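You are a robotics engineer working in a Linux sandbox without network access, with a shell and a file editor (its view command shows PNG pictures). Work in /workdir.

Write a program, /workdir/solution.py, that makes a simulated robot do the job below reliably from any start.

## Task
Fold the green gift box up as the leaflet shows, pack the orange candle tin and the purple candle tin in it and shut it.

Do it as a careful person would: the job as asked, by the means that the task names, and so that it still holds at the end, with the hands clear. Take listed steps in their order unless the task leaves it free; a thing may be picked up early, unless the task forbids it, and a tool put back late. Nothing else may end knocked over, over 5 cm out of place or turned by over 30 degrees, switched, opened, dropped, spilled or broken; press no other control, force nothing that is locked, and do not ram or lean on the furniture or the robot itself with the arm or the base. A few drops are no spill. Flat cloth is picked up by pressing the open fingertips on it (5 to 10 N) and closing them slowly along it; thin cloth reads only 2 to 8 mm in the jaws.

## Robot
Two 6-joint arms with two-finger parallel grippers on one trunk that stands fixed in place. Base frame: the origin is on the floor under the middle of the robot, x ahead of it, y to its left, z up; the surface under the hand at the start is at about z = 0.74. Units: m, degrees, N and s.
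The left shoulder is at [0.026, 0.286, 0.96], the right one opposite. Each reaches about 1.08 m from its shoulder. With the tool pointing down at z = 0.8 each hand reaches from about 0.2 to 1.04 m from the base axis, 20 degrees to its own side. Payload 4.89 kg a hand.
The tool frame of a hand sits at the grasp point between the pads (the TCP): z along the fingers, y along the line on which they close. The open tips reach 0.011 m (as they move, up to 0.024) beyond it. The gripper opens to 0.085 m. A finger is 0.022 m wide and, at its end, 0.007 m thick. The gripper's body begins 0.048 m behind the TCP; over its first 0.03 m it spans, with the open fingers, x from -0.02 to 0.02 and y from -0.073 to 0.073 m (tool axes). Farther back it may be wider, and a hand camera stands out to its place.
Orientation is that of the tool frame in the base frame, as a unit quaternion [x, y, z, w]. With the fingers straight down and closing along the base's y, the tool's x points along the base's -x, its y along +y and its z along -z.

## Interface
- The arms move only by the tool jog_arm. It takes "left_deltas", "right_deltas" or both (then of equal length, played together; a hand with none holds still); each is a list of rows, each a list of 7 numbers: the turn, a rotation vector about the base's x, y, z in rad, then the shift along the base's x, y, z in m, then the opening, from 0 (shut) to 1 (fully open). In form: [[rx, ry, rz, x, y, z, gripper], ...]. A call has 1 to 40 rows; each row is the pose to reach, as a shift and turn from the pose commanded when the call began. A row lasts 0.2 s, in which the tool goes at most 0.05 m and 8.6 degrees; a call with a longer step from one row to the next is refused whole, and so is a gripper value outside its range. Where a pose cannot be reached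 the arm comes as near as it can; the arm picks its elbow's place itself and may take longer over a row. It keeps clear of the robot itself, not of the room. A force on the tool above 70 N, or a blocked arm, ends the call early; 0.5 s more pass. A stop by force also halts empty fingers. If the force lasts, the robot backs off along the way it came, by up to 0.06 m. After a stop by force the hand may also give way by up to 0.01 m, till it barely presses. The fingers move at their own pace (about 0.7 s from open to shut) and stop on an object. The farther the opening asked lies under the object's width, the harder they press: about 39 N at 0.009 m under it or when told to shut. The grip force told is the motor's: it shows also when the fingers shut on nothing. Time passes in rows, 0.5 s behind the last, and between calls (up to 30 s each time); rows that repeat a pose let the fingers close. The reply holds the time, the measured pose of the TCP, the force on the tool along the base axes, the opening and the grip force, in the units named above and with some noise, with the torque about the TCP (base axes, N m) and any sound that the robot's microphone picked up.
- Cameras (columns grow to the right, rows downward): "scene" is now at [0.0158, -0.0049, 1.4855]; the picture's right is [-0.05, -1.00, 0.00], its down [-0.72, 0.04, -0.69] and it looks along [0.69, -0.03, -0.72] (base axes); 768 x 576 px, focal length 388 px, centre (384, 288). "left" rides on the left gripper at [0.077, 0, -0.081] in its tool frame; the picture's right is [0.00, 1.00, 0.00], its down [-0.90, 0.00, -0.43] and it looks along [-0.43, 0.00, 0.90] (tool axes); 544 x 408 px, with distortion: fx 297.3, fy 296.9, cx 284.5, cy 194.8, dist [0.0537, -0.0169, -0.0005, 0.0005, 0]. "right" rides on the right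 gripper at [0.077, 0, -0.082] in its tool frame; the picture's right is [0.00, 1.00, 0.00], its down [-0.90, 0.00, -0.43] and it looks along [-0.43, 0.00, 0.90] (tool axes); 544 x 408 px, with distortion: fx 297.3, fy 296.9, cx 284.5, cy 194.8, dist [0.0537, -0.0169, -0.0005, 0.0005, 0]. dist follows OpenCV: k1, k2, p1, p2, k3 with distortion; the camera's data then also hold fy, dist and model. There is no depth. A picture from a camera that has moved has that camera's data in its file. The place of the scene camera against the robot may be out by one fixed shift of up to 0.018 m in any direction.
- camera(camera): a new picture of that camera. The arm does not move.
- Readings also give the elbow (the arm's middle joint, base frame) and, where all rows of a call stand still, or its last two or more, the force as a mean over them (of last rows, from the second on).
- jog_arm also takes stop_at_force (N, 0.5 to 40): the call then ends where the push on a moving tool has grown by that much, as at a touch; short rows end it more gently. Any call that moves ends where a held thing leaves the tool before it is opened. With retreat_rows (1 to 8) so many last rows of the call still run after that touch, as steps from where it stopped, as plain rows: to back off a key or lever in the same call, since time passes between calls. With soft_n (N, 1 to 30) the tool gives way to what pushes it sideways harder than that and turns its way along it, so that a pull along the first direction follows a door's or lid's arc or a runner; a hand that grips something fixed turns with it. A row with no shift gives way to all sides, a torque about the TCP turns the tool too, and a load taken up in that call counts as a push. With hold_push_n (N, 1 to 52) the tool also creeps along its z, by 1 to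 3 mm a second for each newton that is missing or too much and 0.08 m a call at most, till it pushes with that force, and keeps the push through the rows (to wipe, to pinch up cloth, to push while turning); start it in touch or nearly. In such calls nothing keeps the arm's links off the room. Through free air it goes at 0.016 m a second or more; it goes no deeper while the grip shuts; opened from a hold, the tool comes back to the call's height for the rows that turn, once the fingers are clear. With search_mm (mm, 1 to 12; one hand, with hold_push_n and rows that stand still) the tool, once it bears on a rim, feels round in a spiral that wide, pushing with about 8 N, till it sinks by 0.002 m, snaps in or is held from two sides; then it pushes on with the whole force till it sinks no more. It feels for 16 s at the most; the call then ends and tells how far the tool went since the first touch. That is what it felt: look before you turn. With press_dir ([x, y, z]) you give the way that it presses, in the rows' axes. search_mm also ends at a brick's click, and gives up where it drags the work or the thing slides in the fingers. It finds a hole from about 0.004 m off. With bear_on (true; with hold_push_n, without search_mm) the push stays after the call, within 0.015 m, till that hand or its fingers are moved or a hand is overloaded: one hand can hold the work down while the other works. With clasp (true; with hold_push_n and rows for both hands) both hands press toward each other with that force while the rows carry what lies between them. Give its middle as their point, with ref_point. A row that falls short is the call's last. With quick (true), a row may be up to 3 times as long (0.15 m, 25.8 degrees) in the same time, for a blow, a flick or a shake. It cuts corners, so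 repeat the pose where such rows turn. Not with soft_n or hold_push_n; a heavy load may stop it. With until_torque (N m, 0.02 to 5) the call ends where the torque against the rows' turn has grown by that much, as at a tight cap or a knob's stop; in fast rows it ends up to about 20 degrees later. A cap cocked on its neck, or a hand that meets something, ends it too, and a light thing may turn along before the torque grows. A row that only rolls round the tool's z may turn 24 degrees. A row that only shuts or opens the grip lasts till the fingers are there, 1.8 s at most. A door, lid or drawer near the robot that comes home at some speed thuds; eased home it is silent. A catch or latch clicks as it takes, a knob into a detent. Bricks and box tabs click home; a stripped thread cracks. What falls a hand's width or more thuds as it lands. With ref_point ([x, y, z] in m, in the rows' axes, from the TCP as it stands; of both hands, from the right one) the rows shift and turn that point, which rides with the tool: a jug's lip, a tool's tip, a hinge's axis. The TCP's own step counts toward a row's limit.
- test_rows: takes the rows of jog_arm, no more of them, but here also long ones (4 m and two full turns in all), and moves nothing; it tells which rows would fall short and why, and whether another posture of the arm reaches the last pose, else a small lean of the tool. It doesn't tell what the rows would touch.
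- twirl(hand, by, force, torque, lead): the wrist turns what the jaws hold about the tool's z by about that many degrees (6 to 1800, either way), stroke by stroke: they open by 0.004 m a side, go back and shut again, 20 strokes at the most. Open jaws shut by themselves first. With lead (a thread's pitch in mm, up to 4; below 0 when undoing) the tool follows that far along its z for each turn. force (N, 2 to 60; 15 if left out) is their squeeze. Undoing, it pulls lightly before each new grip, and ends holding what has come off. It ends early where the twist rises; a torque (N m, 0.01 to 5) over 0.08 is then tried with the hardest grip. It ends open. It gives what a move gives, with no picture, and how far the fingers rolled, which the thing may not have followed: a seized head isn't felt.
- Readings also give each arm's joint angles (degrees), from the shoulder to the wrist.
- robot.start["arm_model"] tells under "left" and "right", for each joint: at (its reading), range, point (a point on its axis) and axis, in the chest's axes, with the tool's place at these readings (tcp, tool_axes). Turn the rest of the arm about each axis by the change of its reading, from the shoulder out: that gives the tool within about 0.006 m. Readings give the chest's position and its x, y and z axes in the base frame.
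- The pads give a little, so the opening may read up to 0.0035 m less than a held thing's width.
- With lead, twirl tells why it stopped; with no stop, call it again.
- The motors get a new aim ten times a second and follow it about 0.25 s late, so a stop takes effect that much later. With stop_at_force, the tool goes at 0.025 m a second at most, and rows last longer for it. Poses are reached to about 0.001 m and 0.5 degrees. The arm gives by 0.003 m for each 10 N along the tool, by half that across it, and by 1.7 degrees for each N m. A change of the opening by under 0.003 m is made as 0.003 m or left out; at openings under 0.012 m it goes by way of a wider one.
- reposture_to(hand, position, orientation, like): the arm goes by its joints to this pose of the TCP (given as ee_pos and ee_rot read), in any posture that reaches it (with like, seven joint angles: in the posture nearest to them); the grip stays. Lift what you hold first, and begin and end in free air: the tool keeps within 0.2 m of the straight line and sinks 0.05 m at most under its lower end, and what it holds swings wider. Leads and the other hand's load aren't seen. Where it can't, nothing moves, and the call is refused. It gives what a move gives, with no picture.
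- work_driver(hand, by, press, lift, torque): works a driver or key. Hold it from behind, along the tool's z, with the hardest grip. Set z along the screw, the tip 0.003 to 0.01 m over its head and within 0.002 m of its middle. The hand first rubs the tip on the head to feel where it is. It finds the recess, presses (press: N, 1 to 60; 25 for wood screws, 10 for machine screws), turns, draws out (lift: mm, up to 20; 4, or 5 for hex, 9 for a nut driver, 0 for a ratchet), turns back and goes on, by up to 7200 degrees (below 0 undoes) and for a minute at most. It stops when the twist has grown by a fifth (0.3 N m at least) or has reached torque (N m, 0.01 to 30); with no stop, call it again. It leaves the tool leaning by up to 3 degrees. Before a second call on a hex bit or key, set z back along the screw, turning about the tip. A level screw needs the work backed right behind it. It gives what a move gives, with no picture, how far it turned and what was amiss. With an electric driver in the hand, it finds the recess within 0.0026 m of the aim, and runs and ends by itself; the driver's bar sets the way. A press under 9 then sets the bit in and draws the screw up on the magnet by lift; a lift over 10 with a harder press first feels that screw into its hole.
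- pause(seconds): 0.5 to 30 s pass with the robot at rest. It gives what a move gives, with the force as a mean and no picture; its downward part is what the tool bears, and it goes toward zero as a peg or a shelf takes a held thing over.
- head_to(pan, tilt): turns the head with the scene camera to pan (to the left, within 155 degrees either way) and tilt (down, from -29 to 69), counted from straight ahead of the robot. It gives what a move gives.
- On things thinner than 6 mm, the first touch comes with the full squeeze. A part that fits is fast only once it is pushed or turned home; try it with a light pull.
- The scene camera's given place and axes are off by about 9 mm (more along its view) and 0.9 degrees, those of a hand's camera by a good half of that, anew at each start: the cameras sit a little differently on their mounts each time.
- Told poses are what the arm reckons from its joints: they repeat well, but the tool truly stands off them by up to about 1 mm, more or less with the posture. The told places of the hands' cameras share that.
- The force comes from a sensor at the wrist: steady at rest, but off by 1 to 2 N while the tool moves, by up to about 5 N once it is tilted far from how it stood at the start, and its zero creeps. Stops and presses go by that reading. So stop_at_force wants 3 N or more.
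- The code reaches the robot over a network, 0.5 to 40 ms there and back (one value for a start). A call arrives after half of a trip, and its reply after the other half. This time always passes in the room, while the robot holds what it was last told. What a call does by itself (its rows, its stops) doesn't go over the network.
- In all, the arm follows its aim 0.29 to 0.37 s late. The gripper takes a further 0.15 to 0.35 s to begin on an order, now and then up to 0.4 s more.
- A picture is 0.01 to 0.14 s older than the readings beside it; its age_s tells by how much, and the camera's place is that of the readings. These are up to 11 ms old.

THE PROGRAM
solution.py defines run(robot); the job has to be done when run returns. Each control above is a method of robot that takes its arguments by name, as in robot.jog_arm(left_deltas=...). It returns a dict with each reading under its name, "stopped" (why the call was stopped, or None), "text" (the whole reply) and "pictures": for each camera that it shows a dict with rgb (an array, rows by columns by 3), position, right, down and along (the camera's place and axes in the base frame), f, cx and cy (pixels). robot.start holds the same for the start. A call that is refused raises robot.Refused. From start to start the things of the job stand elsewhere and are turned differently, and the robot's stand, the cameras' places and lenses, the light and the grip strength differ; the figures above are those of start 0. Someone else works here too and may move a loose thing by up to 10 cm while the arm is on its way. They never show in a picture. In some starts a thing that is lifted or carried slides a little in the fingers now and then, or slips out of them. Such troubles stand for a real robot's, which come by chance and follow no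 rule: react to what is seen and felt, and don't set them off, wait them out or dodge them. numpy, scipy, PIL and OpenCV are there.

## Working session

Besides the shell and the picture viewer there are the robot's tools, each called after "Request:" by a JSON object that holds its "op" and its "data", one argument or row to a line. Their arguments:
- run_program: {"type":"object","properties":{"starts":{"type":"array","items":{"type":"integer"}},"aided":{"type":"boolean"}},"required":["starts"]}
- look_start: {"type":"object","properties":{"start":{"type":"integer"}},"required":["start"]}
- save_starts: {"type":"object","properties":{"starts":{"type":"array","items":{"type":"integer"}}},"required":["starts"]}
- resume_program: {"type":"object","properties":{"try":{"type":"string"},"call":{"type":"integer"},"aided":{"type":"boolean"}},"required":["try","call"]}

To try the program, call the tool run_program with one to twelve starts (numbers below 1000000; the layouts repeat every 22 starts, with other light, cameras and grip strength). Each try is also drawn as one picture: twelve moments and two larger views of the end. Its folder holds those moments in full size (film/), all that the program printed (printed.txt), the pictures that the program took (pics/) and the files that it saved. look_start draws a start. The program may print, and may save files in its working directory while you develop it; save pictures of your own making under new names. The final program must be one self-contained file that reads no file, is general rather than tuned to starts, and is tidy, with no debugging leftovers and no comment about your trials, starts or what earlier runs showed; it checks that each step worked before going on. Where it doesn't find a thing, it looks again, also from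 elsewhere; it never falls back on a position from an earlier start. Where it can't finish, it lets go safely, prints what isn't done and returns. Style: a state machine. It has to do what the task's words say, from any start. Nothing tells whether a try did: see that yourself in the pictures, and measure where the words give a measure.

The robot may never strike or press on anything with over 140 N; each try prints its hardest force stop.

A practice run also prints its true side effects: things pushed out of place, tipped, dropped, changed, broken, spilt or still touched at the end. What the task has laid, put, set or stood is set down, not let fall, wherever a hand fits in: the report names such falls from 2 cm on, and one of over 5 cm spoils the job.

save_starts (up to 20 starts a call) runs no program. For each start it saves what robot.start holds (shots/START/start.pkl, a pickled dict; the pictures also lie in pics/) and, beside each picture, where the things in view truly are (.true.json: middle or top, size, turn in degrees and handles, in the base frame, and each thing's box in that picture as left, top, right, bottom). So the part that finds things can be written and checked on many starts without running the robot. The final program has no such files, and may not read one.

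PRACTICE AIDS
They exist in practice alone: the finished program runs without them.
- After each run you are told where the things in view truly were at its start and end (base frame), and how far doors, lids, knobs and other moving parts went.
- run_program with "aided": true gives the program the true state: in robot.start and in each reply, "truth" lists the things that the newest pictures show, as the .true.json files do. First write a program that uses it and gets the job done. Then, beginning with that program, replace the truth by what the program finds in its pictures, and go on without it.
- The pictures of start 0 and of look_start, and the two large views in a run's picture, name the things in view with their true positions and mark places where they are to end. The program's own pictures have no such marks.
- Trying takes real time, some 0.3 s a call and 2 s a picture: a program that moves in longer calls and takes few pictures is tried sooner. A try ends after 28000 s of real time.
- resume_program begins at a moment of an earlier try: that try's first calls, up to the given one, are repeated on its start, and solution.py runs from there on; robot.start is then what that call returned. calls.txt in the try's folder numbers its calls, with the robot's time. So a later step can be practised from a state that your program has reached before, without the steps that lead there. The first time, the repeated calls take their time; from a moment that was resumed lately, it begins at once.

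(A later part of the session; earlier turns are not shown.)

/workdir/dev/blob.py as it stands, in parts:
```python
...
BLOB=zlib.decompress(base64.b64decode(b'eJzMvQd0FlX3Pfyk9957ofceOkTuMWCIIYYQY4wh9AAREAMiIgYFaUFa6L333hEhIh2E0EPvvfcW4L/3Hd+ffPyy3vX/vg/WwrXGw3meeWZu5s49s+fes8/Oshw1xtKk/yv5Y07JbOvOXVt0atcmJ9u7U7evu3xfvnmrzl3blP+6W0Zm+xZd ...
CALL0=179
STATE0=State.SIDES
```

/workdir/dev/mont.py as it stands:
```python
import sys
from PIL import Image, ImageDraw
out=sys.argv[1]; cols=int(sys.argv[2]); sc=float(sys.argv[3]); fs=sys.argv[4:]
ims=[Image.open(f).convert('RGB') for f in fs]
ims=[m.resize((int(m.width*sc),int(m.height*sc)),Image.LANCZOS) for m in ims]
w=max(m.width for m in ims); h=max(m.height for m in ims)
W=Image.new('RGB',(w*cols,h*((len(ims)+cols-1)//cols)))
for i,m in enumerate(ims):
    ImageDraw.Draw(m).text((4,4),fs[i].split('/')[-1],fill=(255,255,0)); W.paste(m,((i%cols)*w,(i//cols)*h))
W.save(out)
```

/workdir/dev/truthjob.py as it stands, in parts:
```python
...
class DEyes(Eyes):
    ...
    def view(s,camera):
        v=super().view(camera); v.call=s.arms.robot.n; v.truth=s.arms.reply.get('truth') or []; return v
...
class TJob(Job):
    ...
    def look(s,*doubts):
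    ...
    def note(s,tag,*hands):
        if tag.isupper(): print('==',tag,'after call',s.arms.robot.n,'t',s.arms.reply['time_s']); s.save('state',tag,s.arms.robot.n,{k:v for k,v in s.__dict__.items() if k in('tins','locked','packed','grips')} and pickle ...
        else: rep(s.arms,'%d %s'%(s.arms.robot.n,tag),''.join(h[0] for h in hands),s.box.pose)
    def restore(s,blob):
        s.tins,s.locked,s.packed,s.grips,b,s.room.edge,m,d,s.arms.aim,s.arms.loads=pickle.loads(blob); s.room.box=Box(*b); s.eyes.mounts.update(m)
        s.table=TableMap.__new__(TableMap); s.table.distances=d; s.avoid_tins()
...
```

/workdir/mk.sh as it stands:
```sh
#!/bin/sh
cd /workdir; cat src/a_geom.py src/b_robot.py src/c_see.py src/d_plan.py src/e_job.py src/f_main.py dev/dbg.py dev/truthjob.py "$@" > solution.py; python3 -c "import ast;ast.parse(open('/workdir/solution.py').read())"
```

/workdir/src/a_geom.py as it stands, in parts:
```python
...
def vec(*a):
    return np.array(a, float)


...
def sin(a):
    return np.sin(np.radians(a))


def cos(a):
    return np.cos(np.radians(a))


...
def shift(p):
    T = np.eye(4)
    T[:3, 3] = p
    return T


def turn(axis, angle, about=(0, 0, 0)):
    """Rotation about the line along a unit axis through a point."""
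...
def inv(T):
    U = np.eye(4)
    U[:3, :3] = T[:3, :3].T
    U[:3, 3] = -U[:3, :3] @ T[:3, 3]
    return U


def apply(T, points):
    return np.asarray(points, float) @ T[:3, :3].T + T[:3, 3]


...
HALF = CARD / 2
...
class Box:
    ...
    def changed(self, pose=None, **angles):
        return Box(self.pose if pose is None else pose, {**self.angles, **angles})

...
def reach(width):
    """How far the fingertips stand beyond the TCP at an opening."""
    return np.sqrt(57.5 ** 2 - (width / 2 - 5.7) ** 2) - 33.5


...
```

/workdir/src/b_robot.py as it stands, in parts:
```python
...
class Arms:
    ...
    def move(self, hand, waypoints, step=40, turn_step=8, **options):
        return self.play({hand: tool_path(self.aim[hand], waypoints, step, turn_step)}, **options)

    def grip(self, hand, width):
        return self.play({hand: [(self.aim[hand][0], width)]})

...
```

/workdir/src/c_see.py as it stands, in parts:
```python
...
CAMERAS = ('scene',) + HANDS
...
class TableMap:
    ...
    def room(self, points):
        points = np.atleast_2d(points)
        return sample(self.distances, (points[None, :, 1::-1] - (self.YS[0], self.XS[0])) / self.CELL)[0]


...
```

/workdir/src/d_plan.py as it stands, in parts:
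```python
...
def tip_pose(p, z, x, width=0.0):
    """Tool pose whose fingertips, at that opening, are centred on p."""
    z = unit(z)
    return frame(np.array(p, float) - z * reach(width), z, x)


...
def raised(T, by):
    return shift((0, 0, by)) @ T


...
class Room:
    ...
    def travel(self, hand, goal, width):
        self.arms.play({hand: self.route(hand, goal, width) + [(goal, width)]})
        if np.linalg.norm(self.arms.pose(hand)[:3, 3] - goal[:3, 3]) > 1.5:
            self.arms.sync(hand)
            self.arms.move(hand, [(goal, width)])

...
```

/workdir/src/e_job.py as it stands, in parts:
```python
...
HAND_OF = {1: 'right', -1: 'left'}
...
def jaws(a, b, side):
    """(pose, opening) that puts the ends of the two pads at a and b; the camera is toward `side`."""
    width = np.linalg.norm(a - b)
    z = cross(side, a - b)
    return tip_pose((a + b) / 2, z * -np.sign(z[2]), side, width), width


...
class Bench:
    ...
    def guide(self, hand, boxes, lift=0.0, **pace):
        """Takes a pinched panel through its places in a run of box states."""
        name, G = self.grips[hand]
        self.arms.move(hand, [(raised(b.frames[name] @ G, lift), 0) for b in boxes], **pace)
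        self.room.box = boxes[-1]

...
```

Request:
{"op": "resume_program", "data": {
  "try": "052_start10",
  "call": 179,
  "aided": true
}}

```text
start 10: the program crashed; ended at 432 s after 53 calls; force stops 0; side effects: gift box lid is still touched; gift box left dust is still touched; gift box right inner is still touched; picture: runs/054_start10/film.png
truly, at the start (base frame, m): green gift box middle [0.75, -0.037, 0.741], turned -88.0 degrees; candle tin middle [0.921, 0.158, 0.751], turned 178.0 degrees; green gift box inside top [0.754, -0.037, 0.743], turned -88.0 degrees; candle tin middle [0.765, -0.329, 0.751], turned -92.0 degrees; green gift box left inner wall middle [0.744, 0.158, 0.741], turned to 0.0 degrees (shut 90.0, open 0.0); green gift box left front ear middle [0.661, 0.069, 0.741], turned to -0.0 degrees (shut 90.0, open 0.0); green gift box left wall top middle [0.745, 0.121, 0.741], turned to 0.0 degrees (shut 90.0, open 0.0); green gift box left outer wall middle [0.746, 0.085, 0.741], turned to -0.0 degrees (shut 90.0, open 0.0); dome nut middle [0.675, -0.655, 0.758], turned -90.0 degrees; green gift box left back ear middle [0.833, 0.074, 0.741], turned to 0.0 degrees (shut 90.0, open 0.0); green gift box front wall middle [0.663, -0.04, 0.741], turned to 0.0 degrees (shut 90.0, open 0.0); green gift box back wall middle [0.838, -0.035, 0.741], turned to -0.0 degrees (shut 90.0, open 0.0); green gift box left lid wing middle [0.92, 0.07, 0.741], turned to 0.0 degrees (shut 90.0, open 0.0); new cartridge middle [0.773, -0.635, 0.774], turned -90.0 degrees
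truly, at the end (base frame, m): green gift box middle [0.642, 0.0, 0.742], turned -90.0 degrees; candle tin middle [0.903, 0.237, 0.751], turned 178.0 degrees; green gift box inside top [0.646, 0.0, 0.743], turned -90.0 degrees; candle tin middle [0.765, -0.329, 0.751], turned -92.0 degrees; green gift box right wall top middle [0.643, -0.13, 0.789], turned to 154.9 degrees (shut 90.0, open 0.0); green gift box right inner wall middle [0.643, -0.098, 0.803], turned to -48.7 degrees (shut 90.0, open 0.0); green gift box left lid wing middle [0.697, 0.102, 0.861], turned to 0.3 degrees (shut 90.0, open 0.0); green gift box right outer wall middle [0.643, -0.111, 0.766], turned to 47.4 degrees (shut 90.0, open 0.0); green gift box right front ear middle [0.605, -0.082, 0.778], turned to 97.2 degrees (shut 90.0, open 0.0); green gift box right back ear middle [0.674, -0.087, 0.774], turned to 84.2 degrees (shut 90.0, open 0.0); green gift box lid middle [0.698, 0.0, 0.861], turned to 3.2 degrees (shut 90.0, open 0.0); green gift box tuck flap middle [0.696, 0.0, 0.943], turned to 0.0 degrees (shut 90.0, open 0.0); green gift box right lid wing middle [0.699, -0.102, 0.861], turned to -1.3 degrees (shut 90.0, open 0.0); green gift box left back ear middle [0.675, 0.094, 0.775], turned to 68.9 degrees (shut 90.0, open 0.0); green gift box front wall middle [0.581, 0.0, 0.774], turned to 78.0 degrees (shut 90.0, open 0.0); green gift box back wall middle [0.697, 0.0, 0.775], turned to 88.0 degrees (shut 90.0, open 0.0)
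truly, parts that move: green gift box left inner wall turns from 90 (shut) to 0 (open) degrees: 0 at the start, 0 to 0.4 on the way, 0.4 at the end; green gift box left front ear turns from 90 (shut) to 0 (open) degrees: -0 at the start, -0 to 73.1 on the way, 73 at the end; green gift box left wall top turns from 90 (shut) to 0 (open) degrees: 0 at the start, 0 to 0.6 on the way, 0.6 at the end; green gift box left outer wall turns from 90 (shut) to 0 (open) degrees: -0 at the start, -0 to 10.1 on the way, 10 at the end; green gift box left back ear turns from 90 (shut) to 0 (open) degrees: 0 at the start, 0 to 69 on the way, 68.9 at the end; green gift box front wall turns from 90 (shut) to 0 (open) degrees: 0 at the start, 0 to 84.8 on the way, 78 at the end; green gift box back wall turns from 90 (shut) to 0 (open) degrees: -0 at the start, -0 to 88.3 on the way, 88 at the end; green gift box left lid wing turns from 90 (shut) to 0 (open) degrees: 0 at the start, -1.1 to 0.9 on the way, 0.3 at the end
ped in row 11 (rig
213 look | beL69 feL73 beR73 feR73 inR71 wingR-1 outR40 topR33 @646,-2,741 y-89 t0
== SIDES after call 213 t 409.1
217 look | back73 front79 beL69 feL73 lid1 beR73 wingR-1 @646,-2,741 y-89 t0
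221 look | back73 front79 beL69 feL73 lid1 beR73 wingR-1 @646,-2,741 y-89 t0
223 pinch l[-52  93 133] F[ 2 -1  1] w3 | back73 front79 beL69 feL73 lid1 beR73 wingR-1 @646,-2,742 y-89 t0 
227 look | back87 front79 beL69 feL73 lid4 beR81 wingR-1 @641,-2,742 y-89 t0
time_s: 431.7
left_ee_pos: [0.6966, 0.0693, 0.8968]
left_ee_rot: [0.654, 0.653, -0.264, 0.277]
left_wrist_force: [0.2, 4.0, 4.9]
left_ft_torque: [0.26, -0.22, -0.07]
left_grip_width: 0.0032
left_gripper_force: 36.7
left_joint angles: [4.1, 35.0, 0.0, 94.7, 135.1, 45.3, -83.7]
left_elbow: [0.3021, 0.3958, 1.308]
right_ee_pos: [0.6274, -0.1254, 0.8136]
right_ee_rot: [-0.007, 0.862, 0.508, 0.001]
right_wrist_force: [-11.2, -21.1, 48.8]
right_ft_torque: [-0.17, 0.11, -0.26]
right_grip_width: 0.0
right_gripper_force: 32.1
right_joint angles: [-5.1, 39.3, 0.0, 111.3, 140.7, 29.5, -11.8]
right_elbow: [0.3291, -0.4368, 1.2891]
right joints allow a turn about the tool's z of: [180.0, -160.0]
chest position: [-0.0012, -0.0002, 0.96]
chest axes: [[1.0, 0.0, 0.0013], [0.0, 1.0, 0.0002], [-0.0013, -0.0002, 1.0]]
head pan, tilt: [0.1, 45.9]
Traceback (most recent call last):
  File "solution.py", line 1609, in run
    try: J.run(STATE0)
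         ~~~~~^^^^^^^^
  File "solution.py", line 1159, in run
    state = handlers[state]()
  File "solution.py", line 1351, in fold_sides
    self.roll_side(s)
    ~~~~~~~~~~~~~~^^^
  File "solution.py", line 1386, in roll_side
    arms.move(hand, [nose(*p) for p in ((115, 30, 36), (105, 50, 30), (80, 70, 30), (60, 85, 30), (50, 90, 30))], step=10)
    ~~~~~~~~~^^^^^^^^^^^^^^^^^^^^^^^^^^^^^^^^^^^^^^^^^^^^^^^^^^^^^^^^^^^^^^^^^^^^^^^^^^^^^^^^^^^^^^^^^^^^^^^^^^^^^^^^^^^^^
  File "solution.py", line 369, in move
    return self.play({hand: tool_path(self.aim[hand], waypoints, step, turn_step)}, **options)
           ~~~~~~~~~^^^^^^^^^^^^^^^^^^^^^^^^^^^^^^^^^^^^^^^^^^^^^^^^^^^^^^^^^^^^^^^^^^^^^^^^^^
  File "solution.py", line 348, in play
    raise Trouble(stopped or 'a hand did not get where it was sent')
<run_path>.Trouble: a hand did not get where it was sent
```

```bash
cd /workdir; cut -c1-200 runs/054_start10/printed.txt | head -30; cut -c1-170 runs/054_start10/calls.txt | sed -n '1,60p' | tail -55; ls runs/054_start10 runs/054_start10/pics | head -50
```

```text
== SIDES after call 179 t 353.3
183 look | back65 front85 beL69 feL73 wingL-1 beR73 @664,-8,741 y-93 t0
185 pinch l[-52 111 126] F[ 2 -1  1] w3 | back66 front85 beL69 feL73 beR73 @664,-8,742 y-93 t0 
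189 look | back88 front85 beL69 feL73 lid3 beR73 @661,-7,742 y-93 t0
198 rolled r[ 82 -14  39] F[-7 -1 21] w36 | back82 front79 beL69 lid1 beR90 feR90 inR121 wingR-1 outR90 topR58 @655,-7,751 y-93 t6 
   !! 200 392.6 stopped in row 4 (right hand): the held thing left the tool; the commanded pose is now the measured one
204 pressed r[ 84 -16  72] F[-1  0  2] w0 | back80 front79 beL69 lid1 beR73 feR74 inR85 wingR-1 outR33 topR37 @650,-3,741 y-92 t0 stopped in row 11 (rig
213 look | beL69 feL73 beR73 feR73 inR71 wingR-1 outR40 topR33 @646,-2,741 y-89 t0
== SIDES after call 213 t 409.1
217 look | back73 front79 beL69 feL73 lid1 beR73 wingR-1 @646,-2,741 y-89 t0
221 look | back73 front79 beL69 feL73 lid1 beR73 wingR-1 @646,-2,741 y-89 t0
223 pinch l[-52  93 133] F[ 2 -1  1] w3 | back73 front79 beL69 feL73 lid1 beR73 wingR-1 @646,-2,742 y-89 t0 
227 look | back87 front79 beL69 feL73 lid4 beR81 wingR-1 @641,-2,742 y-89 t0
time_s: 431.7
left_ee_pos: [0.6966, 0.0693, 0.8968]
left_ee_rot: [0.654, 0.653, -0.264, 0.277]
left_wrist_force: [0.2, 4.0, 4.9]
left_ft_torque: [0.26, -0.22, -0.07]
left_grip_width: 0.0032
left_gripper_force: 36.7
left_joint angles: [4.1, 35.0, 0.0, 94.7, 135.1, 45.3, -83.7]
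left_elbow: [0.3021, 0.3958, 1.308]
right_ee_pos: [0.6274, -0.1254, 0.8136]
right_ee_rot: [-0.007, 0.862, 0.508, 0.001]
right_wrist_force: [-11.2, -21.1, 48.8]
right_ft_torque: [-0.17, 0.11, -0.26]
right_grip_width: 0.0
right_gripper_force: 32.1
right_joint angles: [-5.1, 39.3, 0.0, 111.3, 140.7, 29.5, -11.8]
right_elbow: [0.3291, -0.4368, 1.2891]
6 10.4 s camera
7 13.7 s jog_arm
8 13.7 s camera
9 18.2 s jog_arm
10 18.2 s camera
11 21.1 s jog_arm
12 21.2 s camera
13 25.7 s jog_arm
14 25.7 s camera
15 30.2 s jog_arm
16 30.2 s camera
17 33.5 s jog_arm
18 33.5 s camera
19 38.1 s jog_arm
20 38.1 s camera
21 41.0 s jog_arm
22 41.0 s camera
23 45.0 s jog_arm
24 45.0 s camera
25 50.8 s jog_arm
26 50.8 s camera
27 53.0 s jog_arm
28 54.3 s jog_arm
29 56.4 s jog_arm
30 58.2 s jog_arm
31 59.0 s jog_arm
32 60.8 s jog_arm
33 62.3 s jog_arm
34 63.7 s jog_arm
35 66.6 s jog_arm
36 72.5 s jog_arm
37 72.5 s camera
38 72.6 s camera
39 72.7 s camera
40 74.0 s jog_arm
41 75.8 s jog_arm
42 77.2 s jog_arm
43 81.3 s jog_arm
44 82.3 s jog_arm
45 83.2 s jog_arm
46 84.0 s jog_arm
47 90.1 s jog_arm
48 91.3 s jog_arm
49 91.4 s camera
50 91.5 s camera
51 91.5 s camera
52 97.8 s jog_arm
53 97.8 s camera
54 97.9 s camera
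55 98.0 s camera
56 99.1 s jog_arm
57 100.9 s jog_arm
58 102.3 s jog_arm
59 105.4 s jog_arm
60 106.4 s jog_arm
runs/054_start10:
calls.txt
film
film.png
log.pkl
pics
printed.txt
solution.py

runs/054_start10/pics:
213_right.json
213_right.png
215_scene.json
215_scene.png
216_left.json
216_left.png
217_right.json
217_right.png
221_scene.json
221_scene.png
222_left.json
222_left.png
223_right.json
223_right.png
247_scene.json
247_scene.png
248_left.json
248_left.png
249_right.json
249_right.png
251_scene.json
251_scene.png
252_left.json
252_left.png
253_right.json
253_right.png
255_scene.json
255_scene.png
256_left.json
256_left.png
257_right.json
257_right.png
261_scene.json
261_scene.png
262_left.json
262_left.png
263_right.json
263_right.png
```

View /workdir/runs/054_start10/film.png

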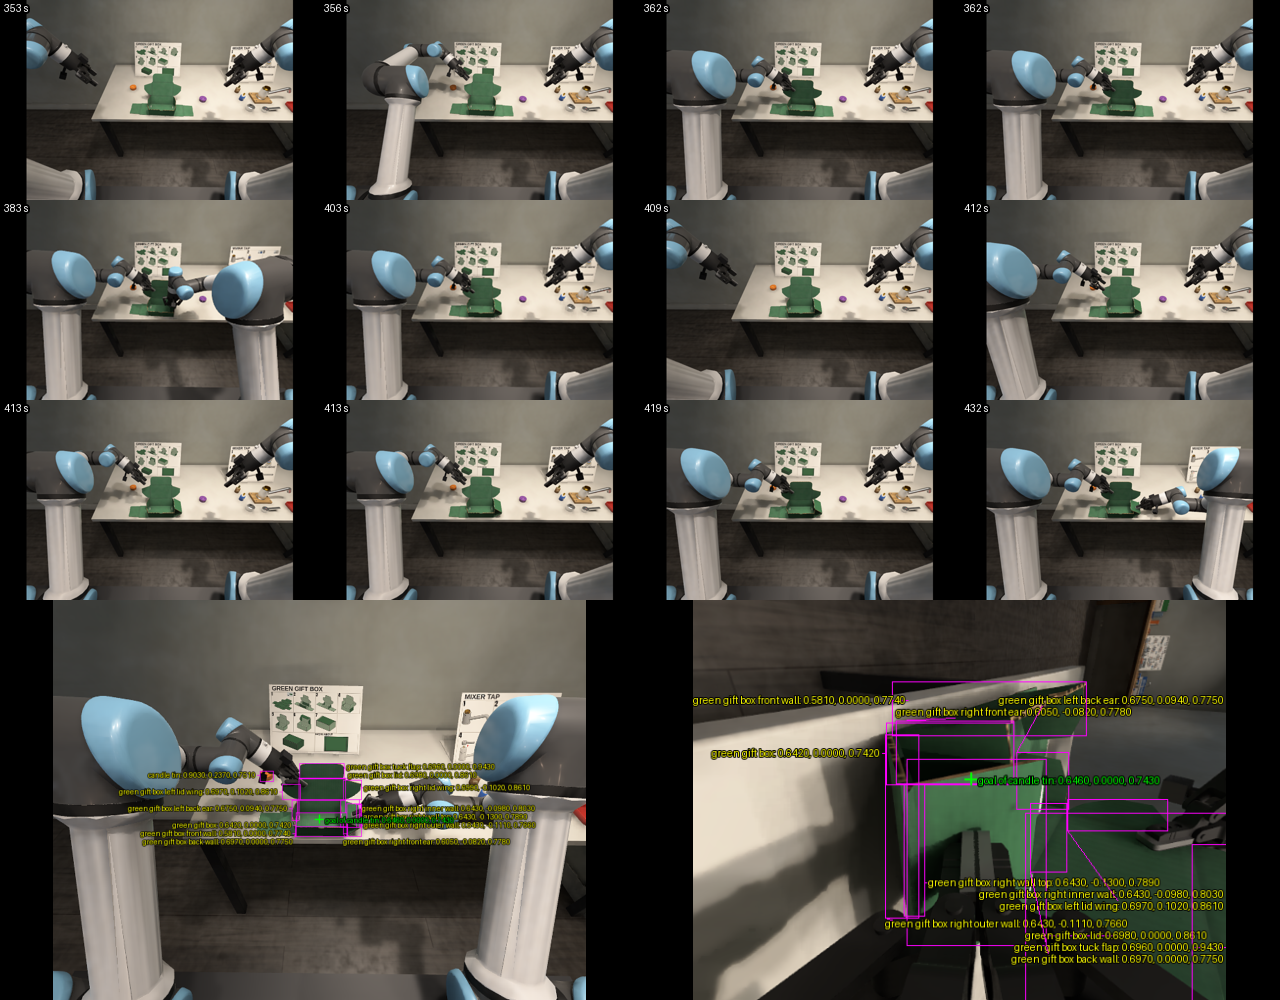

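```bash
cd /workdir; grep -n "def roll" -A62 dev/src_v1/*.py | cut -d- -f3- | cut -c1-190 | head -90; grep -l "click" runs/*/printed.txt
```

```text
dev/src_v1/e_job.py:229:    def roll_side(self, s):
        """Raises a side wall and rolls its inner half down over the ears, while the other hand holds the lid."""
        arms, hand, holder = self.arms, HAND_OF[s], HAND_OF[-s]
        box = self.box.changed(back=91, lid=0)
        B = box.pose

        def at(p):
            return vec(s * p[0], 0, p[1])

        def nose(r, a, elevation):
            p = vec(88.3, 0) + r * vec(cos(a), sin(a)) + HALF * vec(sin(a), -cos(a)) + 7 * vec(sin(elevation), -cos(elevation))
            return B @ tip_pose(at(p), -at((cos(elevation), sin(elevation))), -Y), 0

        def astride(outer, inner):
            T, width = jaws(at(outer), at(inner), -Y)
            return B @ T, width

        def on_inner(fold, d):
            top = min(90, 0.72 * fold)
            return (vec(88.3, 67) + 6.8 * vec(-sin(top), cos(top)) + d * vec(-sin(fold), cos(fold))
                    + HALF * vec(cos(fold), sin(fold)))

        self.guide(holder, [box, box.changed(B @ turn(Y, -s * 10, (-s * 88.3, 0, 0)))], step=10, turn_step=4)
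        under = nose(118, 8, 40)
        self.room.travel(hand, shift(45 * s * B[:3, 0]) @ under[0], 0)
        arms.move(hand, [under, nose(118, 17, 40)], step=12)
        self.guide(holder, [box], lift=-1.5, step=10, turn_step=4)
        arms.move(hand, [nose(*p) for p in ((115, 30, 36), (105, 50, 30), (80, 70, 30), (60, 85, 30), (50, 90, 30))], step=10)
        outer = vec(90, 45)
        way = [astride(outer, outer + w * vec(-sin(30), cos(30))) for w in (20, 45, 71)]
        way += [astride((90, z), on_inner(fold, 45)) for fold, z in ((67, 45), (90, 45), (112, 42))]
        way += [astride((90, on_inner(fold, 43)[1]), on_inner(fold, 43)) for fold in (135, 150)]
        arms.move(hand, [row for row in way for _ in range(3)], step=8, turn_step=6)
        arms.grip(holder, 35)
        arms.move(hand, [astride((90, 27), (90 - w, 27)) for w in (25, 20, 16, 12, 9) for _ in range(4)])
        arms.grip(hand, 3)
        self.note('rolled', hand)
        arms.grip(hand, 24)
        over = B @ tip_pose(at((84.5, 80)), -Z, -Y)
        arms.move(hand, [(raised(over, 8), 24)], step=20)
        arms.grip(hand, 0)
        arms.move(hand, [(raised(over, -26), 0)], step=3, stop_at_force=22)
        self.note('pressed', hand)
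        arms.move(hand, [(raised(over, 20), 0)])
        self.room.box = box.changed(**{name + SIDE[s]: 90 for name in ('outer', 'top', 'inner', 'frontear', 'backear')})

    def steady(self, s):
        """The hand of side s bears down on the outer edge of its side wall."""
        hand = HAND_OF[s]
        T = self.box.pose @ tip_pose((s * 94, -20, 66.5), -vec(s * sin(20), 0, cos(20)), s * X, 40)
        self.room.travel(hand, raised(T, 25), 40)
        self.arms.move(hand, [(raised(T, 2), 40)], step=10)
        self.arms.play({hand: [self.arms.aim[hand]] * 6}, hold_push_n=20, bear_on=True, press_dir=[0, 0, -1])
        self.note('steady', hand)

    def unsteady(self, s):
        hand = HAND_OF[s]
        self.arms.move(hand, [(raised(self.arms.aim[hand][0], 30), 40)], step=15)
        self.arms.sync(hand)
        self.retire(hand)

    def pack(self, s, tin, first):
        """Sets a tin down in the box; the first one is then slid aside to make room."""
runs/034_start10/printed.txt
runs/035_start10/printed.txt
runs/038_start10/printed.txt
```

```bash
cd /workdir; for f in $(grep -l "click" runs/*/printed.txt | tail -4); do echo "## $f"; grep -n -B7 -A3 "click" $f | cut -c1-190 | head -40; done; sed -n '205,270p' runs/054_start10/calls.txt | tr '\n' ';'
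```

```text
## runs/034_start10/printed.txt
1:press heard: click, click stopped in row 11 (right hand): the force on the tool changed by as much as was asked; the commanded pose now lies on the row's line, as far along as the tool got
2-press stopped in row 4 (right hand): the force on the tool changed by as much as was asked; the commanded pose now lies on the row's line, as far along as the tool got r[84 -5 69] F[0 1 2]
3-press stopped in row 4 (right hand): the force on the tool changed by as much as was asked; the commanded pose now lies on the row's line, as far along as the tool got r[83 -5 69] F[0 1 2]
4-time_s: 336.9
## runs/035_start10/printed.txt
1-look | back72 front86 @666,1,742 y-90 t0 
2-look |  @665,1,741 y-90 t0 
3-pinch l[-52  97 132] F[ 2 -1  2] w3 | back72 front84 @665,1,742 y-90 t0 
4:rolled r[85  1 25] F[-3 -4 14] w10 | back87 front85 lid4 inR100 wingR-2 topR80 @662,1,741 y-89 t0  heard: click, click
5-pressed r[84  0 70] F[0 0 2] w0 | back88 front88 lid3 inR99 wingR-1 topR80 tuck-2 @663,1,742 y-89 t0 stopped in row 10 (rig
6-look | back89 front88 lid2 inR99 wingR-1 topR80 tuck-1 @663,1,742 y-90 t0 
7-pinch r[ 52  54 138] F[-2 -1  1] w3 | back89 lid2 inR99 topR80 tuck-1 @664,1,742 y-90 t0 
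## runs/038_start10/printed.txt
1-over l[-85   0  72] F[0 0 1] w0 | back89 front88 inL102 outL90 topL78 @666,2,741 y-90 t0 
2-z69 l[-85   0  70] F[1 0 1] w0 | back89 front88 inL101 outL90 topL78 @666,2,741 y-90 t0 
3:   >> 381.2 heard: click, click back89 front89 inL99 outL90 topL80 @666,2,741 y-90 t0
4-z67 l[-85   0  69] F[ 1 -1  5] w0 | back89 front89 inL99 outL90 topL80 @666,2,741 y-90 t0 
5-z65 l[-84   0  69] F[ 0 -2  9] w0 | back89 front89 inL99 outL90 topL80 @666,2,741 y-90 t0 
6-z63 l[-84   0  69] F[ 0 -3 13] w0 | back89 front89 inL99 outL90 topL80 @666,2,741 y-90 t0 
205 399.4 s jog_arm;206 403.1 s jog_arm;207 404.5 s jog_arm;208 405.8 s jog_arm;209 408.2 s jog_arm;210 409.1 s jog_arm;211 409.1 s camera;212 409.2 s camera;213 409.3 s camera;214 411.7 s jog_arm;215 411.7 s camera;216 411.8 s camera;217 411.9 s camera;218 413.3 s jog_arm;219 413.3 s camera;220 413.4 s camera;221 413.5 s camera;222 415.4 s jog_arm;223 417.3 s jog_arm;224 418.9 s jog_arm;225 418.9 s camera;226 419.1 s camera;227 419.1 s camera;228 420.5 s jog_arm;229 424.6 s jog_arm;230 426.4 s jog_arm;231 427.7 s jog_arm;232 431.7 s jog_arm;
```

```bash
cd /workdir; grep -n "def roll" -A48 runs/035_start10/solution.py | cut -d- -f2- | cut -c1-170 | sed -n '20,50p'; cut -c1-200 runs/035_start10/printed.txt | tail -8; ls runs/054_start10/film; cut -c1-220 runs/053_start10/printed.txt | head -20
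```

```text
            return (vec(88.3, 67) + 6.8 * vec(-sin(top), cos(top)) + d * vec(-sin(fold), cos(fold))
                    + HALF * vec(cos(fold), sin(fold)))

        self.guide(holder, [box, box.changed(B @ turn(Y, -s * 10, (-s * 88.3, 0, 0)))], step=10, turn_step=4)
        under = nose(118, 8, 40)
        self.room.travel(hand, shift(45 * s * B[:3, 0]) @ under[0], 0)
        arms.move(hand, [under, nose(118, 17, 40)], step=12)
        self.guide(holder, [box], lift=-1.5, step=10, turn_step=4)
        arms.move(hand, [nose(*p) for p in ((115, 30, 36), (105, 50, 30), (80, 70, 30), (60, 85, 30), (50, 90, 30))], step=10)
        outer = vec(90, 45)
        way = [astride(outer, outer + w * vec(-sin(30), cos(30))) for w in (20, 45, 71)]
        way += [astride((90, z), on_inner(fold, 45)) for fold, z in ((67, 45), (90, 45), (112, 42))]
        for fold, d in ((135, 43), (150, 44), (162, 45), (171, 46), (177, 47), (183, 48)):
            way.append(astride((90, on_inner(fold, d)[1]), on_inner(fold, d)))
        arms.move(hand, [row for row in way for _ in range(3)], step=8, turn_step=6)
        self.note('rolled', hand)
        arms.grip(hand, 24)
        over = B @ tip_pose(at((84.5, 85)), -Z, -Y)
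        arms.move(hand, [(raised(over, 5), 24)], step=20)
        arms.grip(hand, 0)
        arms.move(hand, [(raised(over, -26), 0)], step=3, stop_at_force=10)
        self.note('pressed', hand)
        arms.move(hand, [(raised(over, 20), 0)])
        self.room.box = box.changed(**{name + SIDE[s]: 90 for name in ('outer', 'top', 'inner', 'frontear', 'backear')})

    def pack(self, hand, tin, first):
        """Sets a tin down in the box; the first one is then slid aside to make room."""
        arms, room, B = self.arms, self.room, self.box.pose
        s = 1 if hand == 'right' else -1
        spot, angle = ((s * 16, 8), 0) if first else ((s * 20, -2), 25 * s)
set l[-17   8  13] F[0 0 0] w55 | back89 front88 inL109 topL69 lid-3 inR99 topR80 @669,1,742 y-91 t0 stopped in row 5 (left
look | inL109 wingL-1 topL69 inR99 topR80 @672,7,741 y-91 t0 
[array([677.,  41.]), array([ 765., -329.])]
before r[334  99  18] F[-1  0  1] w85 | back89 front88 lid-1 inR99 topR80 @672,7,741 y-91 t0 
[-0.1  0.2 -1. ] 54.4
set r[21 -1 24] F[0 1 2] w54 | back89 front88 inL109 topL70 lid-1 inR99 topR80 @672,7,741 y-91 t0 stopped in row 3 (righ
look | inL109 wingL-1 topL70 inR99 topR80 @672,7,741 y-91 t0 
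[array([677.,  41.]), array([670., -14.])]
00_353s.png
01_356s.png
02_362s.png
03_362s.png
04_383s.png
05_403s.png
06_409s.png
07_412s.png
08_413s.png
09_413s.png
10_419s.png
11_432s.png
== SIDES after call 179 t 353.3
   ?? 180 left joints allow a turn about the tool's z of: [80.0, -260.0]
     . 180 jog_arm l[809 103 927][-1 -3  1] back65 front85 beL69 feL73 wingL-1 beR73 @664,-8,741 y-93 t0
   ?? 181 taken
     . 181 camera back65 front85 beL69 feL73 wingL-1 beR73 @664,-8,741 y-93 t0
   ?? 182 taken
     . 182 camera back65 front85 beL69 feL73 wingL-1 beR73 @664,-8,741 y-93 t0
   ?? 183 taken
     . 183 camera back65 front85 beL69 feL73 wingL-1 beR73 @664,-8,741 y-93 t0
183 look | back65 front85 beL69 feL73 wingL-1 beR73 @664,-8,741 y-93 t0
   ?? 184 left joints allow a turn about the tool's z of: [80.0, -260.0]
     . 184 jog_arm l[786  56 882][-1 -2  2] back65 front85 beL69 feL73 wingL-1 beR73 @664,-8,741 y-93 t0
   ?? 185 left joints allow a turn about the tool's z of: [80.0, -260.0]
     . 185 jog_arm l[786  56 882][-1 -2  2] back65 front85 beL69 feL73 beR73 @664,-8,741 y-93 t0
185 pinch l[-52 112 125] F[ 2 -1  2] w3 | back65 front85 beL69 feL73 beR73 @664,-8,741 y-93 t0 
   ?? 186 left joints allow a turn about the tool's z of: [80.0, -270.0]
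     . 186 jog_arm l[719  86 897][-1 -4  1] back88 front85 beL69 feL73 outL10 lid3 beR73 @660,-6,756 y-93 t10
   ?? 187 right joints allow a turn about the tool's z of: [190.0, -150.0]
     . 187 jog_arm r[ 652 -280  766][-2  3  1] back88 beL69 feL73 outL9 lid3 @660,-6,757 y-93 t10
   ?? 188 right joints allow a turn about the tool's z of: [190.0, -160.0]
```

```bash
cd /workdir; cat > dev/x1.py <<'E'
class X1(TJob):
    def roll_side(self, s):
        arms, hand, holder = self.arms, HAND_OF[s], HAND_OF[-s]
        self.guide(holder, [self.box.changed(back=91, lid=0)], step=10, turn_step=4)
        self.look()
        box, upright = self.box, arms.aim[holder][0]
        B = box.pose @ shift((0, -16, 0))
        def at(p): return vec(s * p[0], 0, p[1])
        def nose(r, a, elevation):
            p = vec(88.3, 0) + r * vec(cos(a), sin(a)) + HALF * vec(sin(a), -cos(a)) + 7 * vec(sin(elevation), -cos(elevation))
            return B @ tip_pose(at(p), -at((cos(elevation), sin(elevation))), -Y), 0
        def astride(outer, inner):
            T, width = jaws(at(outer), at(inner), -Y)
            return B @ T, width
        def on_inner(fold, d):
            top = min(90, 0.72 * fold)
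            return (vec(88.3, 67) + 6.8 * vec(-sin(top), cos(top)) + d * vec(-sin(fold), cos(fold)) + HALF * vec(cos(fold), sin(fold)))
        def say(tag):
            T,w=arms.aim[hand]; p=apply(inv(box.pose),T[:3,3]+T[:3,2]*reach(w))
            self.note('%s aim %s w%.0f g%.0f'%(tag,np.round(p).astype(int),w,arms.reply[hand+'_gripper_force']),hand,holder)
        arms.move(holder, [(B @ turn(Y, -s * 10, (-s * 88.3, 0, 0)) @ inv(B) @ upright, 0)], step=10, turn_step=4)
        under = nose(118, 8, 40)
        self.room.travel(hand, shift(45 * s * B[:3, 0]) @ under[0], 0)
        arms.move(hand, [under, nose(118, 17, 40)], step=12)
        arms.move(holder, [(raised(upright, -1.5), 0)], step=10, turn_step=4)
        arms.move(hand, [nose(*p) for p in ((115, 30, 36), (105, 50, 30), (80, 70, 30), (60, 85, 30), (50, 90, 30))], step=10)
        say('up')
        outer = vec(90, 45)
        way = [astride(outer, outer + w * vec(-sin(30), cos(30))) for w in (20, 45, 71)]
        way += [astride((90, z), on_inner(fold, 45)) for fold, z in ((67, 45), (90, 45), (112, 42))]
        arms.move(hand, [row for row in way for _ in range(3)], step=8, turn_step=6); say('112')
        for fold in (135,150):
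            arms.move(hand, [astride((90, on_inner(fold, 43)[1]), on_inner(fold, 43))]*3, step=8, turn_step=6); say(str(fold))
        for c in CAMERAS: self.eyes.view(c)
        del arms.loads[holder]
        arms.grip(holder, 35); say('open')
        for w in (25, 20, 16, 12, 9):
            arms.move(hand, [astride((90, 27), (90 - w, 27))]*4); say('w')
        for c in CAMERAS: self.eyes.view(c)
        arms.grip(hand, 3); say('3')
        raise SystemExit
def run(robot):
    J=X1(robot); J.restore(BLOB); J.arms.robot.n=CALL0; J.tbox=J.box
    try: J.run(STATE0)
    except SystemExit: pass
E
./mk.sh dev/blob.py dev/x1.py
```

```text
(no output)
```

Request:
{"op": "resume_program", "data": {
  "try": "052_start10",
  "call": 179,
  "aided": true
}}

```text
start 10: the program ran to its end; ended at 401 s after 37 calls; force stops 0; side effects: gift box lid is still touched; gift box right side is still touched; gift box right inner is still touched; picture: runs/055_start10/film.png
truly, at the start (base frame, m): green gift box middle [0.75, -0.037, 0.741], turned -88.0 degrees; candle tin middle [0.921, 0.158, 0.751], turned 178.0 degrees; green gift box inside top [0.754, -0.037, 0.743], turned -88.0 degrees; candle tin middle [0.765, -0.329, 0.751], turned -92.0 degrees; green gift box left inner wall middle [0.744, 0.158, 0.741], turned to 0.0 degrees (shut 90.0, open 0.0); green gift box left front ear middle [0.661, 0.069, 0.741], turned to -0.0 degrees (shut 90.0, open 0.0); green gift box left wall top middle [0.745, 0.121, 0.741], turned to 0.0 degrees (shut 90.0, open 0.0); green gift box left outer wall middle [0.746, 0.085, 0.741], turned to -0.0 degrees (shut 90.0, open 0.0); dome nut middle [0.675, -0.655, 0.758], turned -90.0 degrees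; green gift box left back ear middle [0.833, 0.074, 0.741], turned to 0.0 degrees (shut 90.0, open 0.0); green gift box front wall middle [0.663, -0.04, 0.741], turned to 0.0 degrees (shut 90.0, open 0.0); green gift box back wall middle [0.838, -0.035, 0.741], turned to -0.0 degrees (shut 90.0, open 0.0); green gift box left lid wing middle [0.92, 0.07, 0.741], turned to 0.0 degrees (shut 90.0, open 0.0); new cartridge middle [0.773, -0.635, 0.774], turned -90.0 degrees
truly, at the end (base frame, m): green gift box middle [0.658, -0.007, 0.742], turned -93.0 degrees; candle tin middle [0.903, 0.237, 0.751], turned 178.0 degrees; green gift box inside top [0.662, -0.007, 0.744], turned -93.0 degrees; candle tin middle [0.765, -0.329, 0.751], turned -92.0 degrees; green gift box right inner wall middle [0.654, -0.089, 0.779], turned to 122.0 degrees (shut 90.0, open 0.0); green gift box right outer wall middle [0.653, -0.095, 0.775], turned to 90.4 degrees (shut 90.0, open 0.0); green gift box right wall top middle [0.653, -0.092, 0.81], turned to 57.5 degrees (shut 90.0, open 0.0); green gift box right front ear middle [0.617, -0.09, 0.778], turned to 90.0 degrees (shut 90.0, open 0.0); green gift box left lid wing middle [0.731, 0.09, 0.861], turned to 0.5 degrees (shut 90.0, open 0.0); green gift box right back ear middle [0.688, -0.094, 0.776], turned to 89.9 degrees (shut 90.0, open 0.0); green gift box lid middle [0.726, -0.012, 0.861], turned to 1.4 degrees (shut 90.0, open 0.0); green gift box tuck flap middle [0.734, -0.013, 0.942], turned to 0.0 degrees (shut 90.0, open 0.0); green gift box front wall middle [0.598, -0.004, 0.775], turned to 79.2 degrees (shut 90.0, open 0.0); green gift box right lid wing middle [0.721, -0.113, 0.86], turned to -1.4 degrees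 (shut 90.0, open 0.0); green gift box back wall middle [0.716, -0.011, 0.775], turned to 82.7 degrees (shut 90.0, open 0.0); green gift box left back ear middle [0.699, 0.084, 0.777], turned to 69.0 degrees (shut 90.0, open 0.0)
truly, parts that move: green gift box left inner wall turns from 90 (shut) to 0 (open) degrees: 0 at the start, 0 to 0 on the way, 0 at the end; green gift box left front ear turns from 90 (shut) to 0 (open) degrees: -0 at the start, -0 to 73.1 on the way, 73 at the end; green gift box left wall top turns from 90 (shut) to 0 (open) degrees: 0 at the start, 0 to 0.7 on the way, 0.7 at the end; green gift box left outer wall turns from 90 (shut) to 0 (open) degrees: -0 at the start, -0 to 9.6 on the way, 9.4 at the end; green gift box left back ear turns from 90 (shut) to 0 (open) degrees: 0 at the start, 0 to 69 on the way, 69 at the end; green gift box front wall turns from 90 (shut) to 0 (open) degrees: 0 at the start, 0 to 84.8 on the way, 79.2 at the end; green gift box back wall turns from 90 (shut) to 0 (open) degrees: -0 at the start, -0 to 88.2 on the way, 82.7 at the end; green gift box left lid wing turns from 90 (shut) to 0 (open) degrees: 0 at the start, -1.1 to 0.8 on the way, 0.5 at the end
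64,-8,741 y-93 t0
185 pinch l[-52 111 125] F[ 2 -1  1] w3 | back65 front85 beL69 feL73 beR73 @664,-7,742 y-93 t0 
189 look | back88 front85 beL69 feL73 lid3 beR73 @660,-7,742 y-93 t0
194 up aim [ 93 -16  44] w0 g25 l[-53  55 138] F[ 1 -1  4] w3 r[ 94 -16  45] F[-1 -2  2] w0 | back86 front76 beL69 lid5 beR89 feR89 inR1 outR88 topR1 @658,-7,742 y-93 t0 
   !! 195 381.9 stopped in row 27 (right hand): the held thing left the tool; the commanded pose is now the measured one
197 112 aim [ 65 -16  47] w52 g1 l[-53  55 138] F[1 0 1] w3 r[ 64 -16  47] F[-1  0  2] w51 | back86 front77 beL69 lid4 beR89 feR91 inR47 wingR-2 outR89 topR67 @657,-6,742 y-93 t0 
198 135 aim [ 70 -16  38] w40 g3 l[-53  55 138] F[ 1 -1  1] w3 r[ 70 -16  38] F[ 0 -1  2] w38 | back87 front77 beL69 lid4 beR89 feR92 inR72 wingR-2 outR89 topR65 @658,-6,742 y-93 t0 
   !! 199 386.8 stopped in row 3 (right hand): the held thing left the tool; the commanded pose is now the measured one
201 150 aim [ 74 -16  30] w31 g2 l[-53  55 138] F[2 0 1] w3 r[ 74 -16  31] F[0 0 2] w30 | back87 front77 beL69 lid4 beR89 feR90 inR88 wingR-2 outR89 topR62 @658,-6,742 y-93 t0 
205 open aim [ 74 -16  30] w31 g1 l[-54  55 138] F[2 0 1] w35 r[ 74 -16  31] F[0 0 2] w30 | back83 front78 beL69 feL73 lid2 beR89 feR90 inR89 outR89 topR62 @658,-6,741 y-93 t0 
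   !! 206 391.5 stopped in row 4 (right hand): the held thing left the tool; the commanded pose is now the measured one
208 w aim [ 78 -16  27] w25 g2 l[-54  55 138] F[2 0 1] w35 r[ 78 -16  27] F[-1 -1  1] w25 | back83 front78 beL69 feL73 lid2 beR89 feR89 inR102 outR89 topR57 @658,-7,742 y-93 t0 
209 w aim [ 80 -16  27] w20 g4 l[-54  55 138] F[2 0 1] w35 r[ 80 -16  27] F[-1  0  1] w20 | back83 front78 beL69 feL73 lid2 beR89 feR89 inR109 outR89 topR57 @658,-6,742 y-93 t0 
210 w aim [ 82 -16  27] w16 g6 l[-54  55 138] F[2 0 1] w35 r[ 82 -16  27] F[-1 -1  0] w17 | back83 front78 beL69 feL73 lid2 beR89 feR89 inR112 outR90 topR56 @658,-7,741 y-93 t0 
211 w aim [ 84 -16  27] w12 g5 l[-54  55 138] F[2 0 1] w35 r[ 84 -16  27] F[-1 -1  0] w13 | back83 front79 beL69 feL73 lid2 beR90 feR90 inR121 outR90 topR53 @658,-7,741 y-93 t0 
212 w aim [ 86 -16  27] w9 g6 l[-54  55 138] F[2 0 1] w35 r[ 86 -16  27] F[ 0  0 -1] w12 | back83 front79 beL69 feL73 lid1 beR90 feR90 inR122 outR90 topR55 @658,-9,741 y-93 t0 
216 3 aim [ 86 -16  27] w3 g25 l[-54  55 138] F[2 0 1] w35 r[ 86 -16  27] F[ 0  0 -1] w9 | back83 front79 beL69 lid1 beR90 feR90 inR122 wingR-1 outR90 topR58 @658,-7,742 y-93 t0
```

```bash
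cd /workdir; d=$(ls -d runs/* | tail -1); cut -c1-220 $d/printed.txt; ls $d/pics/*.png | tail -6
```

```text
== SIDES after call 179 t 353.3
183 look | back65 front85 beL69 feL73 wingL-1 beR73 @664,-8,741 y-93 t0
185 pinch l[-52 111 125] F[ 2 -1  1] w3 | back65 front85 beL69 feL73 beR73 @664,-7,742 y-93 t0 
189 look | back88 front85 beL69 feL73 lid3 beR73 @660,-7,742 y-93 t0
194 up aim [ 93 -16  44] w0 g25 l[-53  55 138] F[ 1 -1  4] w3 r[ 94 -16  45] F[-1 -2  2] w0 | back86 front76 beL69 lid5 beR89 feR89 inR1 outR88 topR1 @658,-7,742 y-93 t0 
   !! 195 381.9 stopped in row 27 (right hand): the held thing left the tool; the commanded pose is now the measured one
197 112 aim [ 65 -16  47] w52 g1 l[-53  55 138] F[1 0 1] w3 r[ 64 -16  47] F[-1  0  2] w51 | back86 front77 beL69 lid4 beR89 feR91 inR47 wingR-2 outR89 topR67 @657,-6,742 y-93 t0 
198 135 aim [ 70 -16  38] w40 g3 l[-53  55 138] F[ 1 -1  1] w3 r[ 70 -16  38] F[ 0 -1  2] w38 | back87 front77 beL69 lid4 beR89 feR92 inR72 wingR-2 outR89 topR65 @658,-6,742 y-93 t0 
   !! 199 386.8 stopped in row 3 (right hand): the held thing left the tool; the commanded pose is now the measured one
201 150 aim [ 74 -16  30] w31 g2 l[-53  55 138] F[2 0 1] w3 r[ 74 -16  31] F[0 0 2] w30 | back87 front77 beL69 lid4 beR89 feR90 inR88 wingR-2 outR89 topR62 @658,-6,742 y-93 t0 
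205 open aim [ 74 -16  30] w31 g1 l[-54  55 138] F[2 0 1] w35 r[ 74 -16  31] F[0 0 2] w30 | back83 front78 beL69 feL73 lid2 beR89 feR90 inR89 outR89 topR62 @658,-6,741 y-93 t0 
   !! 206 391.5 stopped in row 4 (right hand): the held thing left the tool; the commanded pose is now the measured one
208 w aim [ 78 -16  27] w25 g2 l[-54  55 138] F[2 0 1] w35 r[ 78 -16  27] F[-1 -1  1] w25 | back83 front78 beL69 feL73 lid2 beR89 feR89 inR102 outR89 topR57 @658,-7,742 y-93 t0 
209 w aim [ 80 -16  27] w20 g4 l[-54  55 138] F[2 0 1] w35 r[ 80 -16  27] F[-1  0  1] w20 | back83 front78 beL69 feL73 lid2 beR89 feR89 inR109 outR89 topR57 @658,-6,742 y-93 t0 
210 w aim [ 82 -16  27] w16 g6 l[-54  55 138] F[2 0 1] w35 r[ 82 -16  27] F[-1 -1  0] w17 | back83 front78 beL69 feL73 lid2 beR89 feR89 inR112 outR90 topR56 @658,-7,741 y-93 t0 
211 w aim [ 84 -16  27] w12 g5 l[-54  55 138] F[2 0 1] w35 r[ 84 -16  27] F[-1 -1  0] w13 | back83 front79 beL69 feL73 lid2 beR90 feR90 inR121 outR90 topR53 @658,-7,741 y-93 t0 
212 w aim [ 86 -16  27] w9 g6 l[-54  55 138] F[2 0 1] w35 r[ 86 -16  27] F[ 0  0 -1] w12 | back83 front79 beL69 feL73 lid1 beR90 feR90 inR122 outR90 topR55 @658,-9,741 y-93 t0 
216 3 aim [ 86 -16  27] w3 g25 l[-54  55 138] F[2 0 1] w35 r[ 86 -16  27] F[ 0  0 -1] w9 | back83 front79 beL69 lid1 beR90 feR90 inR122 wingR-1 outR90 topR58 @658,-7,742 y-93 t0 
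runs/055_start10/pics/237_scene.png
runs/055_start10/pics/238_left.png
runs/055_start10/pics/239_right.png
runs/055_start10/pics/248_scene.png
runs/055_start10/pics/249_left.png
runs/055_start10/pics/250_right.png
```

```bash
cd /workdir; sed -n '186,206p' runs/054_start10/calls.txt | tr '\n' ';'; echo; sed -n '186,216p' runs/055_start10/calls.txt | tr '\n' ';'; python3 dev/mont.py /tmp/m.png 3 0.8 runs/055_start10/pics/{237_scene,238_left,239_right,248_scene,249_left,250_right}.png
```

```text
186 361.9 s jog_arm;187 361.9 s camera;188 362.1 s camera;189 362.1 s camera;190 363.5 s jog_arm;191 367.6 s jog_arm;192 369.4 s jog_arm;193 370.6 s jog_arm;194 374.7 s jog_arm;195 382.8 s jog_arm;196 384.5 s jog_arm;197 389.2 s jog_arm;198 390.0 s jog_arm;199 391.3 s jog_arm;200 392.6 s jog_arm;201 393.5 s jog_arm;202 394.3 s jog_arm;203 395.8 s jog_arm;204 398.5 s jog_arm;205 399.4 s jog_arm;206 403.1 s jog_arm;
186 361.8 s jog_arm;187 361.8 s camera;188 361.9 s camera;189 362.0 s camera;190 363.3 s jog_arm;191 367.4 s jog_arm;192 369.2 s jog_arm;193 370.5 s jog_arm;194 374.5 s jog_arm;195 381.9 s jog_arm;196 382.7 s jog_arm;197 383.6 s jog_arm;198 385.9 s jog_arm;199 386.8 s jog_arm;200 387.7 s jog_arm;201 388.5 s jog_arm;202 388.5 s camera;203 388.6 s camera;204 388.7 s camera;205 390.2 s jog_arm;206 391.5 s jog_arm;207 392.3 s jog_arm;208 393.2 s jog_arm;209 394.6 s jog_arm;210 396.1 s jog_arm;211 398.5 s jog_arm;212 399.9 s jog_arm;213 399.9 s camera;214 400.0 s camera;215 400.1 s camera;216 401.4 s jog_arm;
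```

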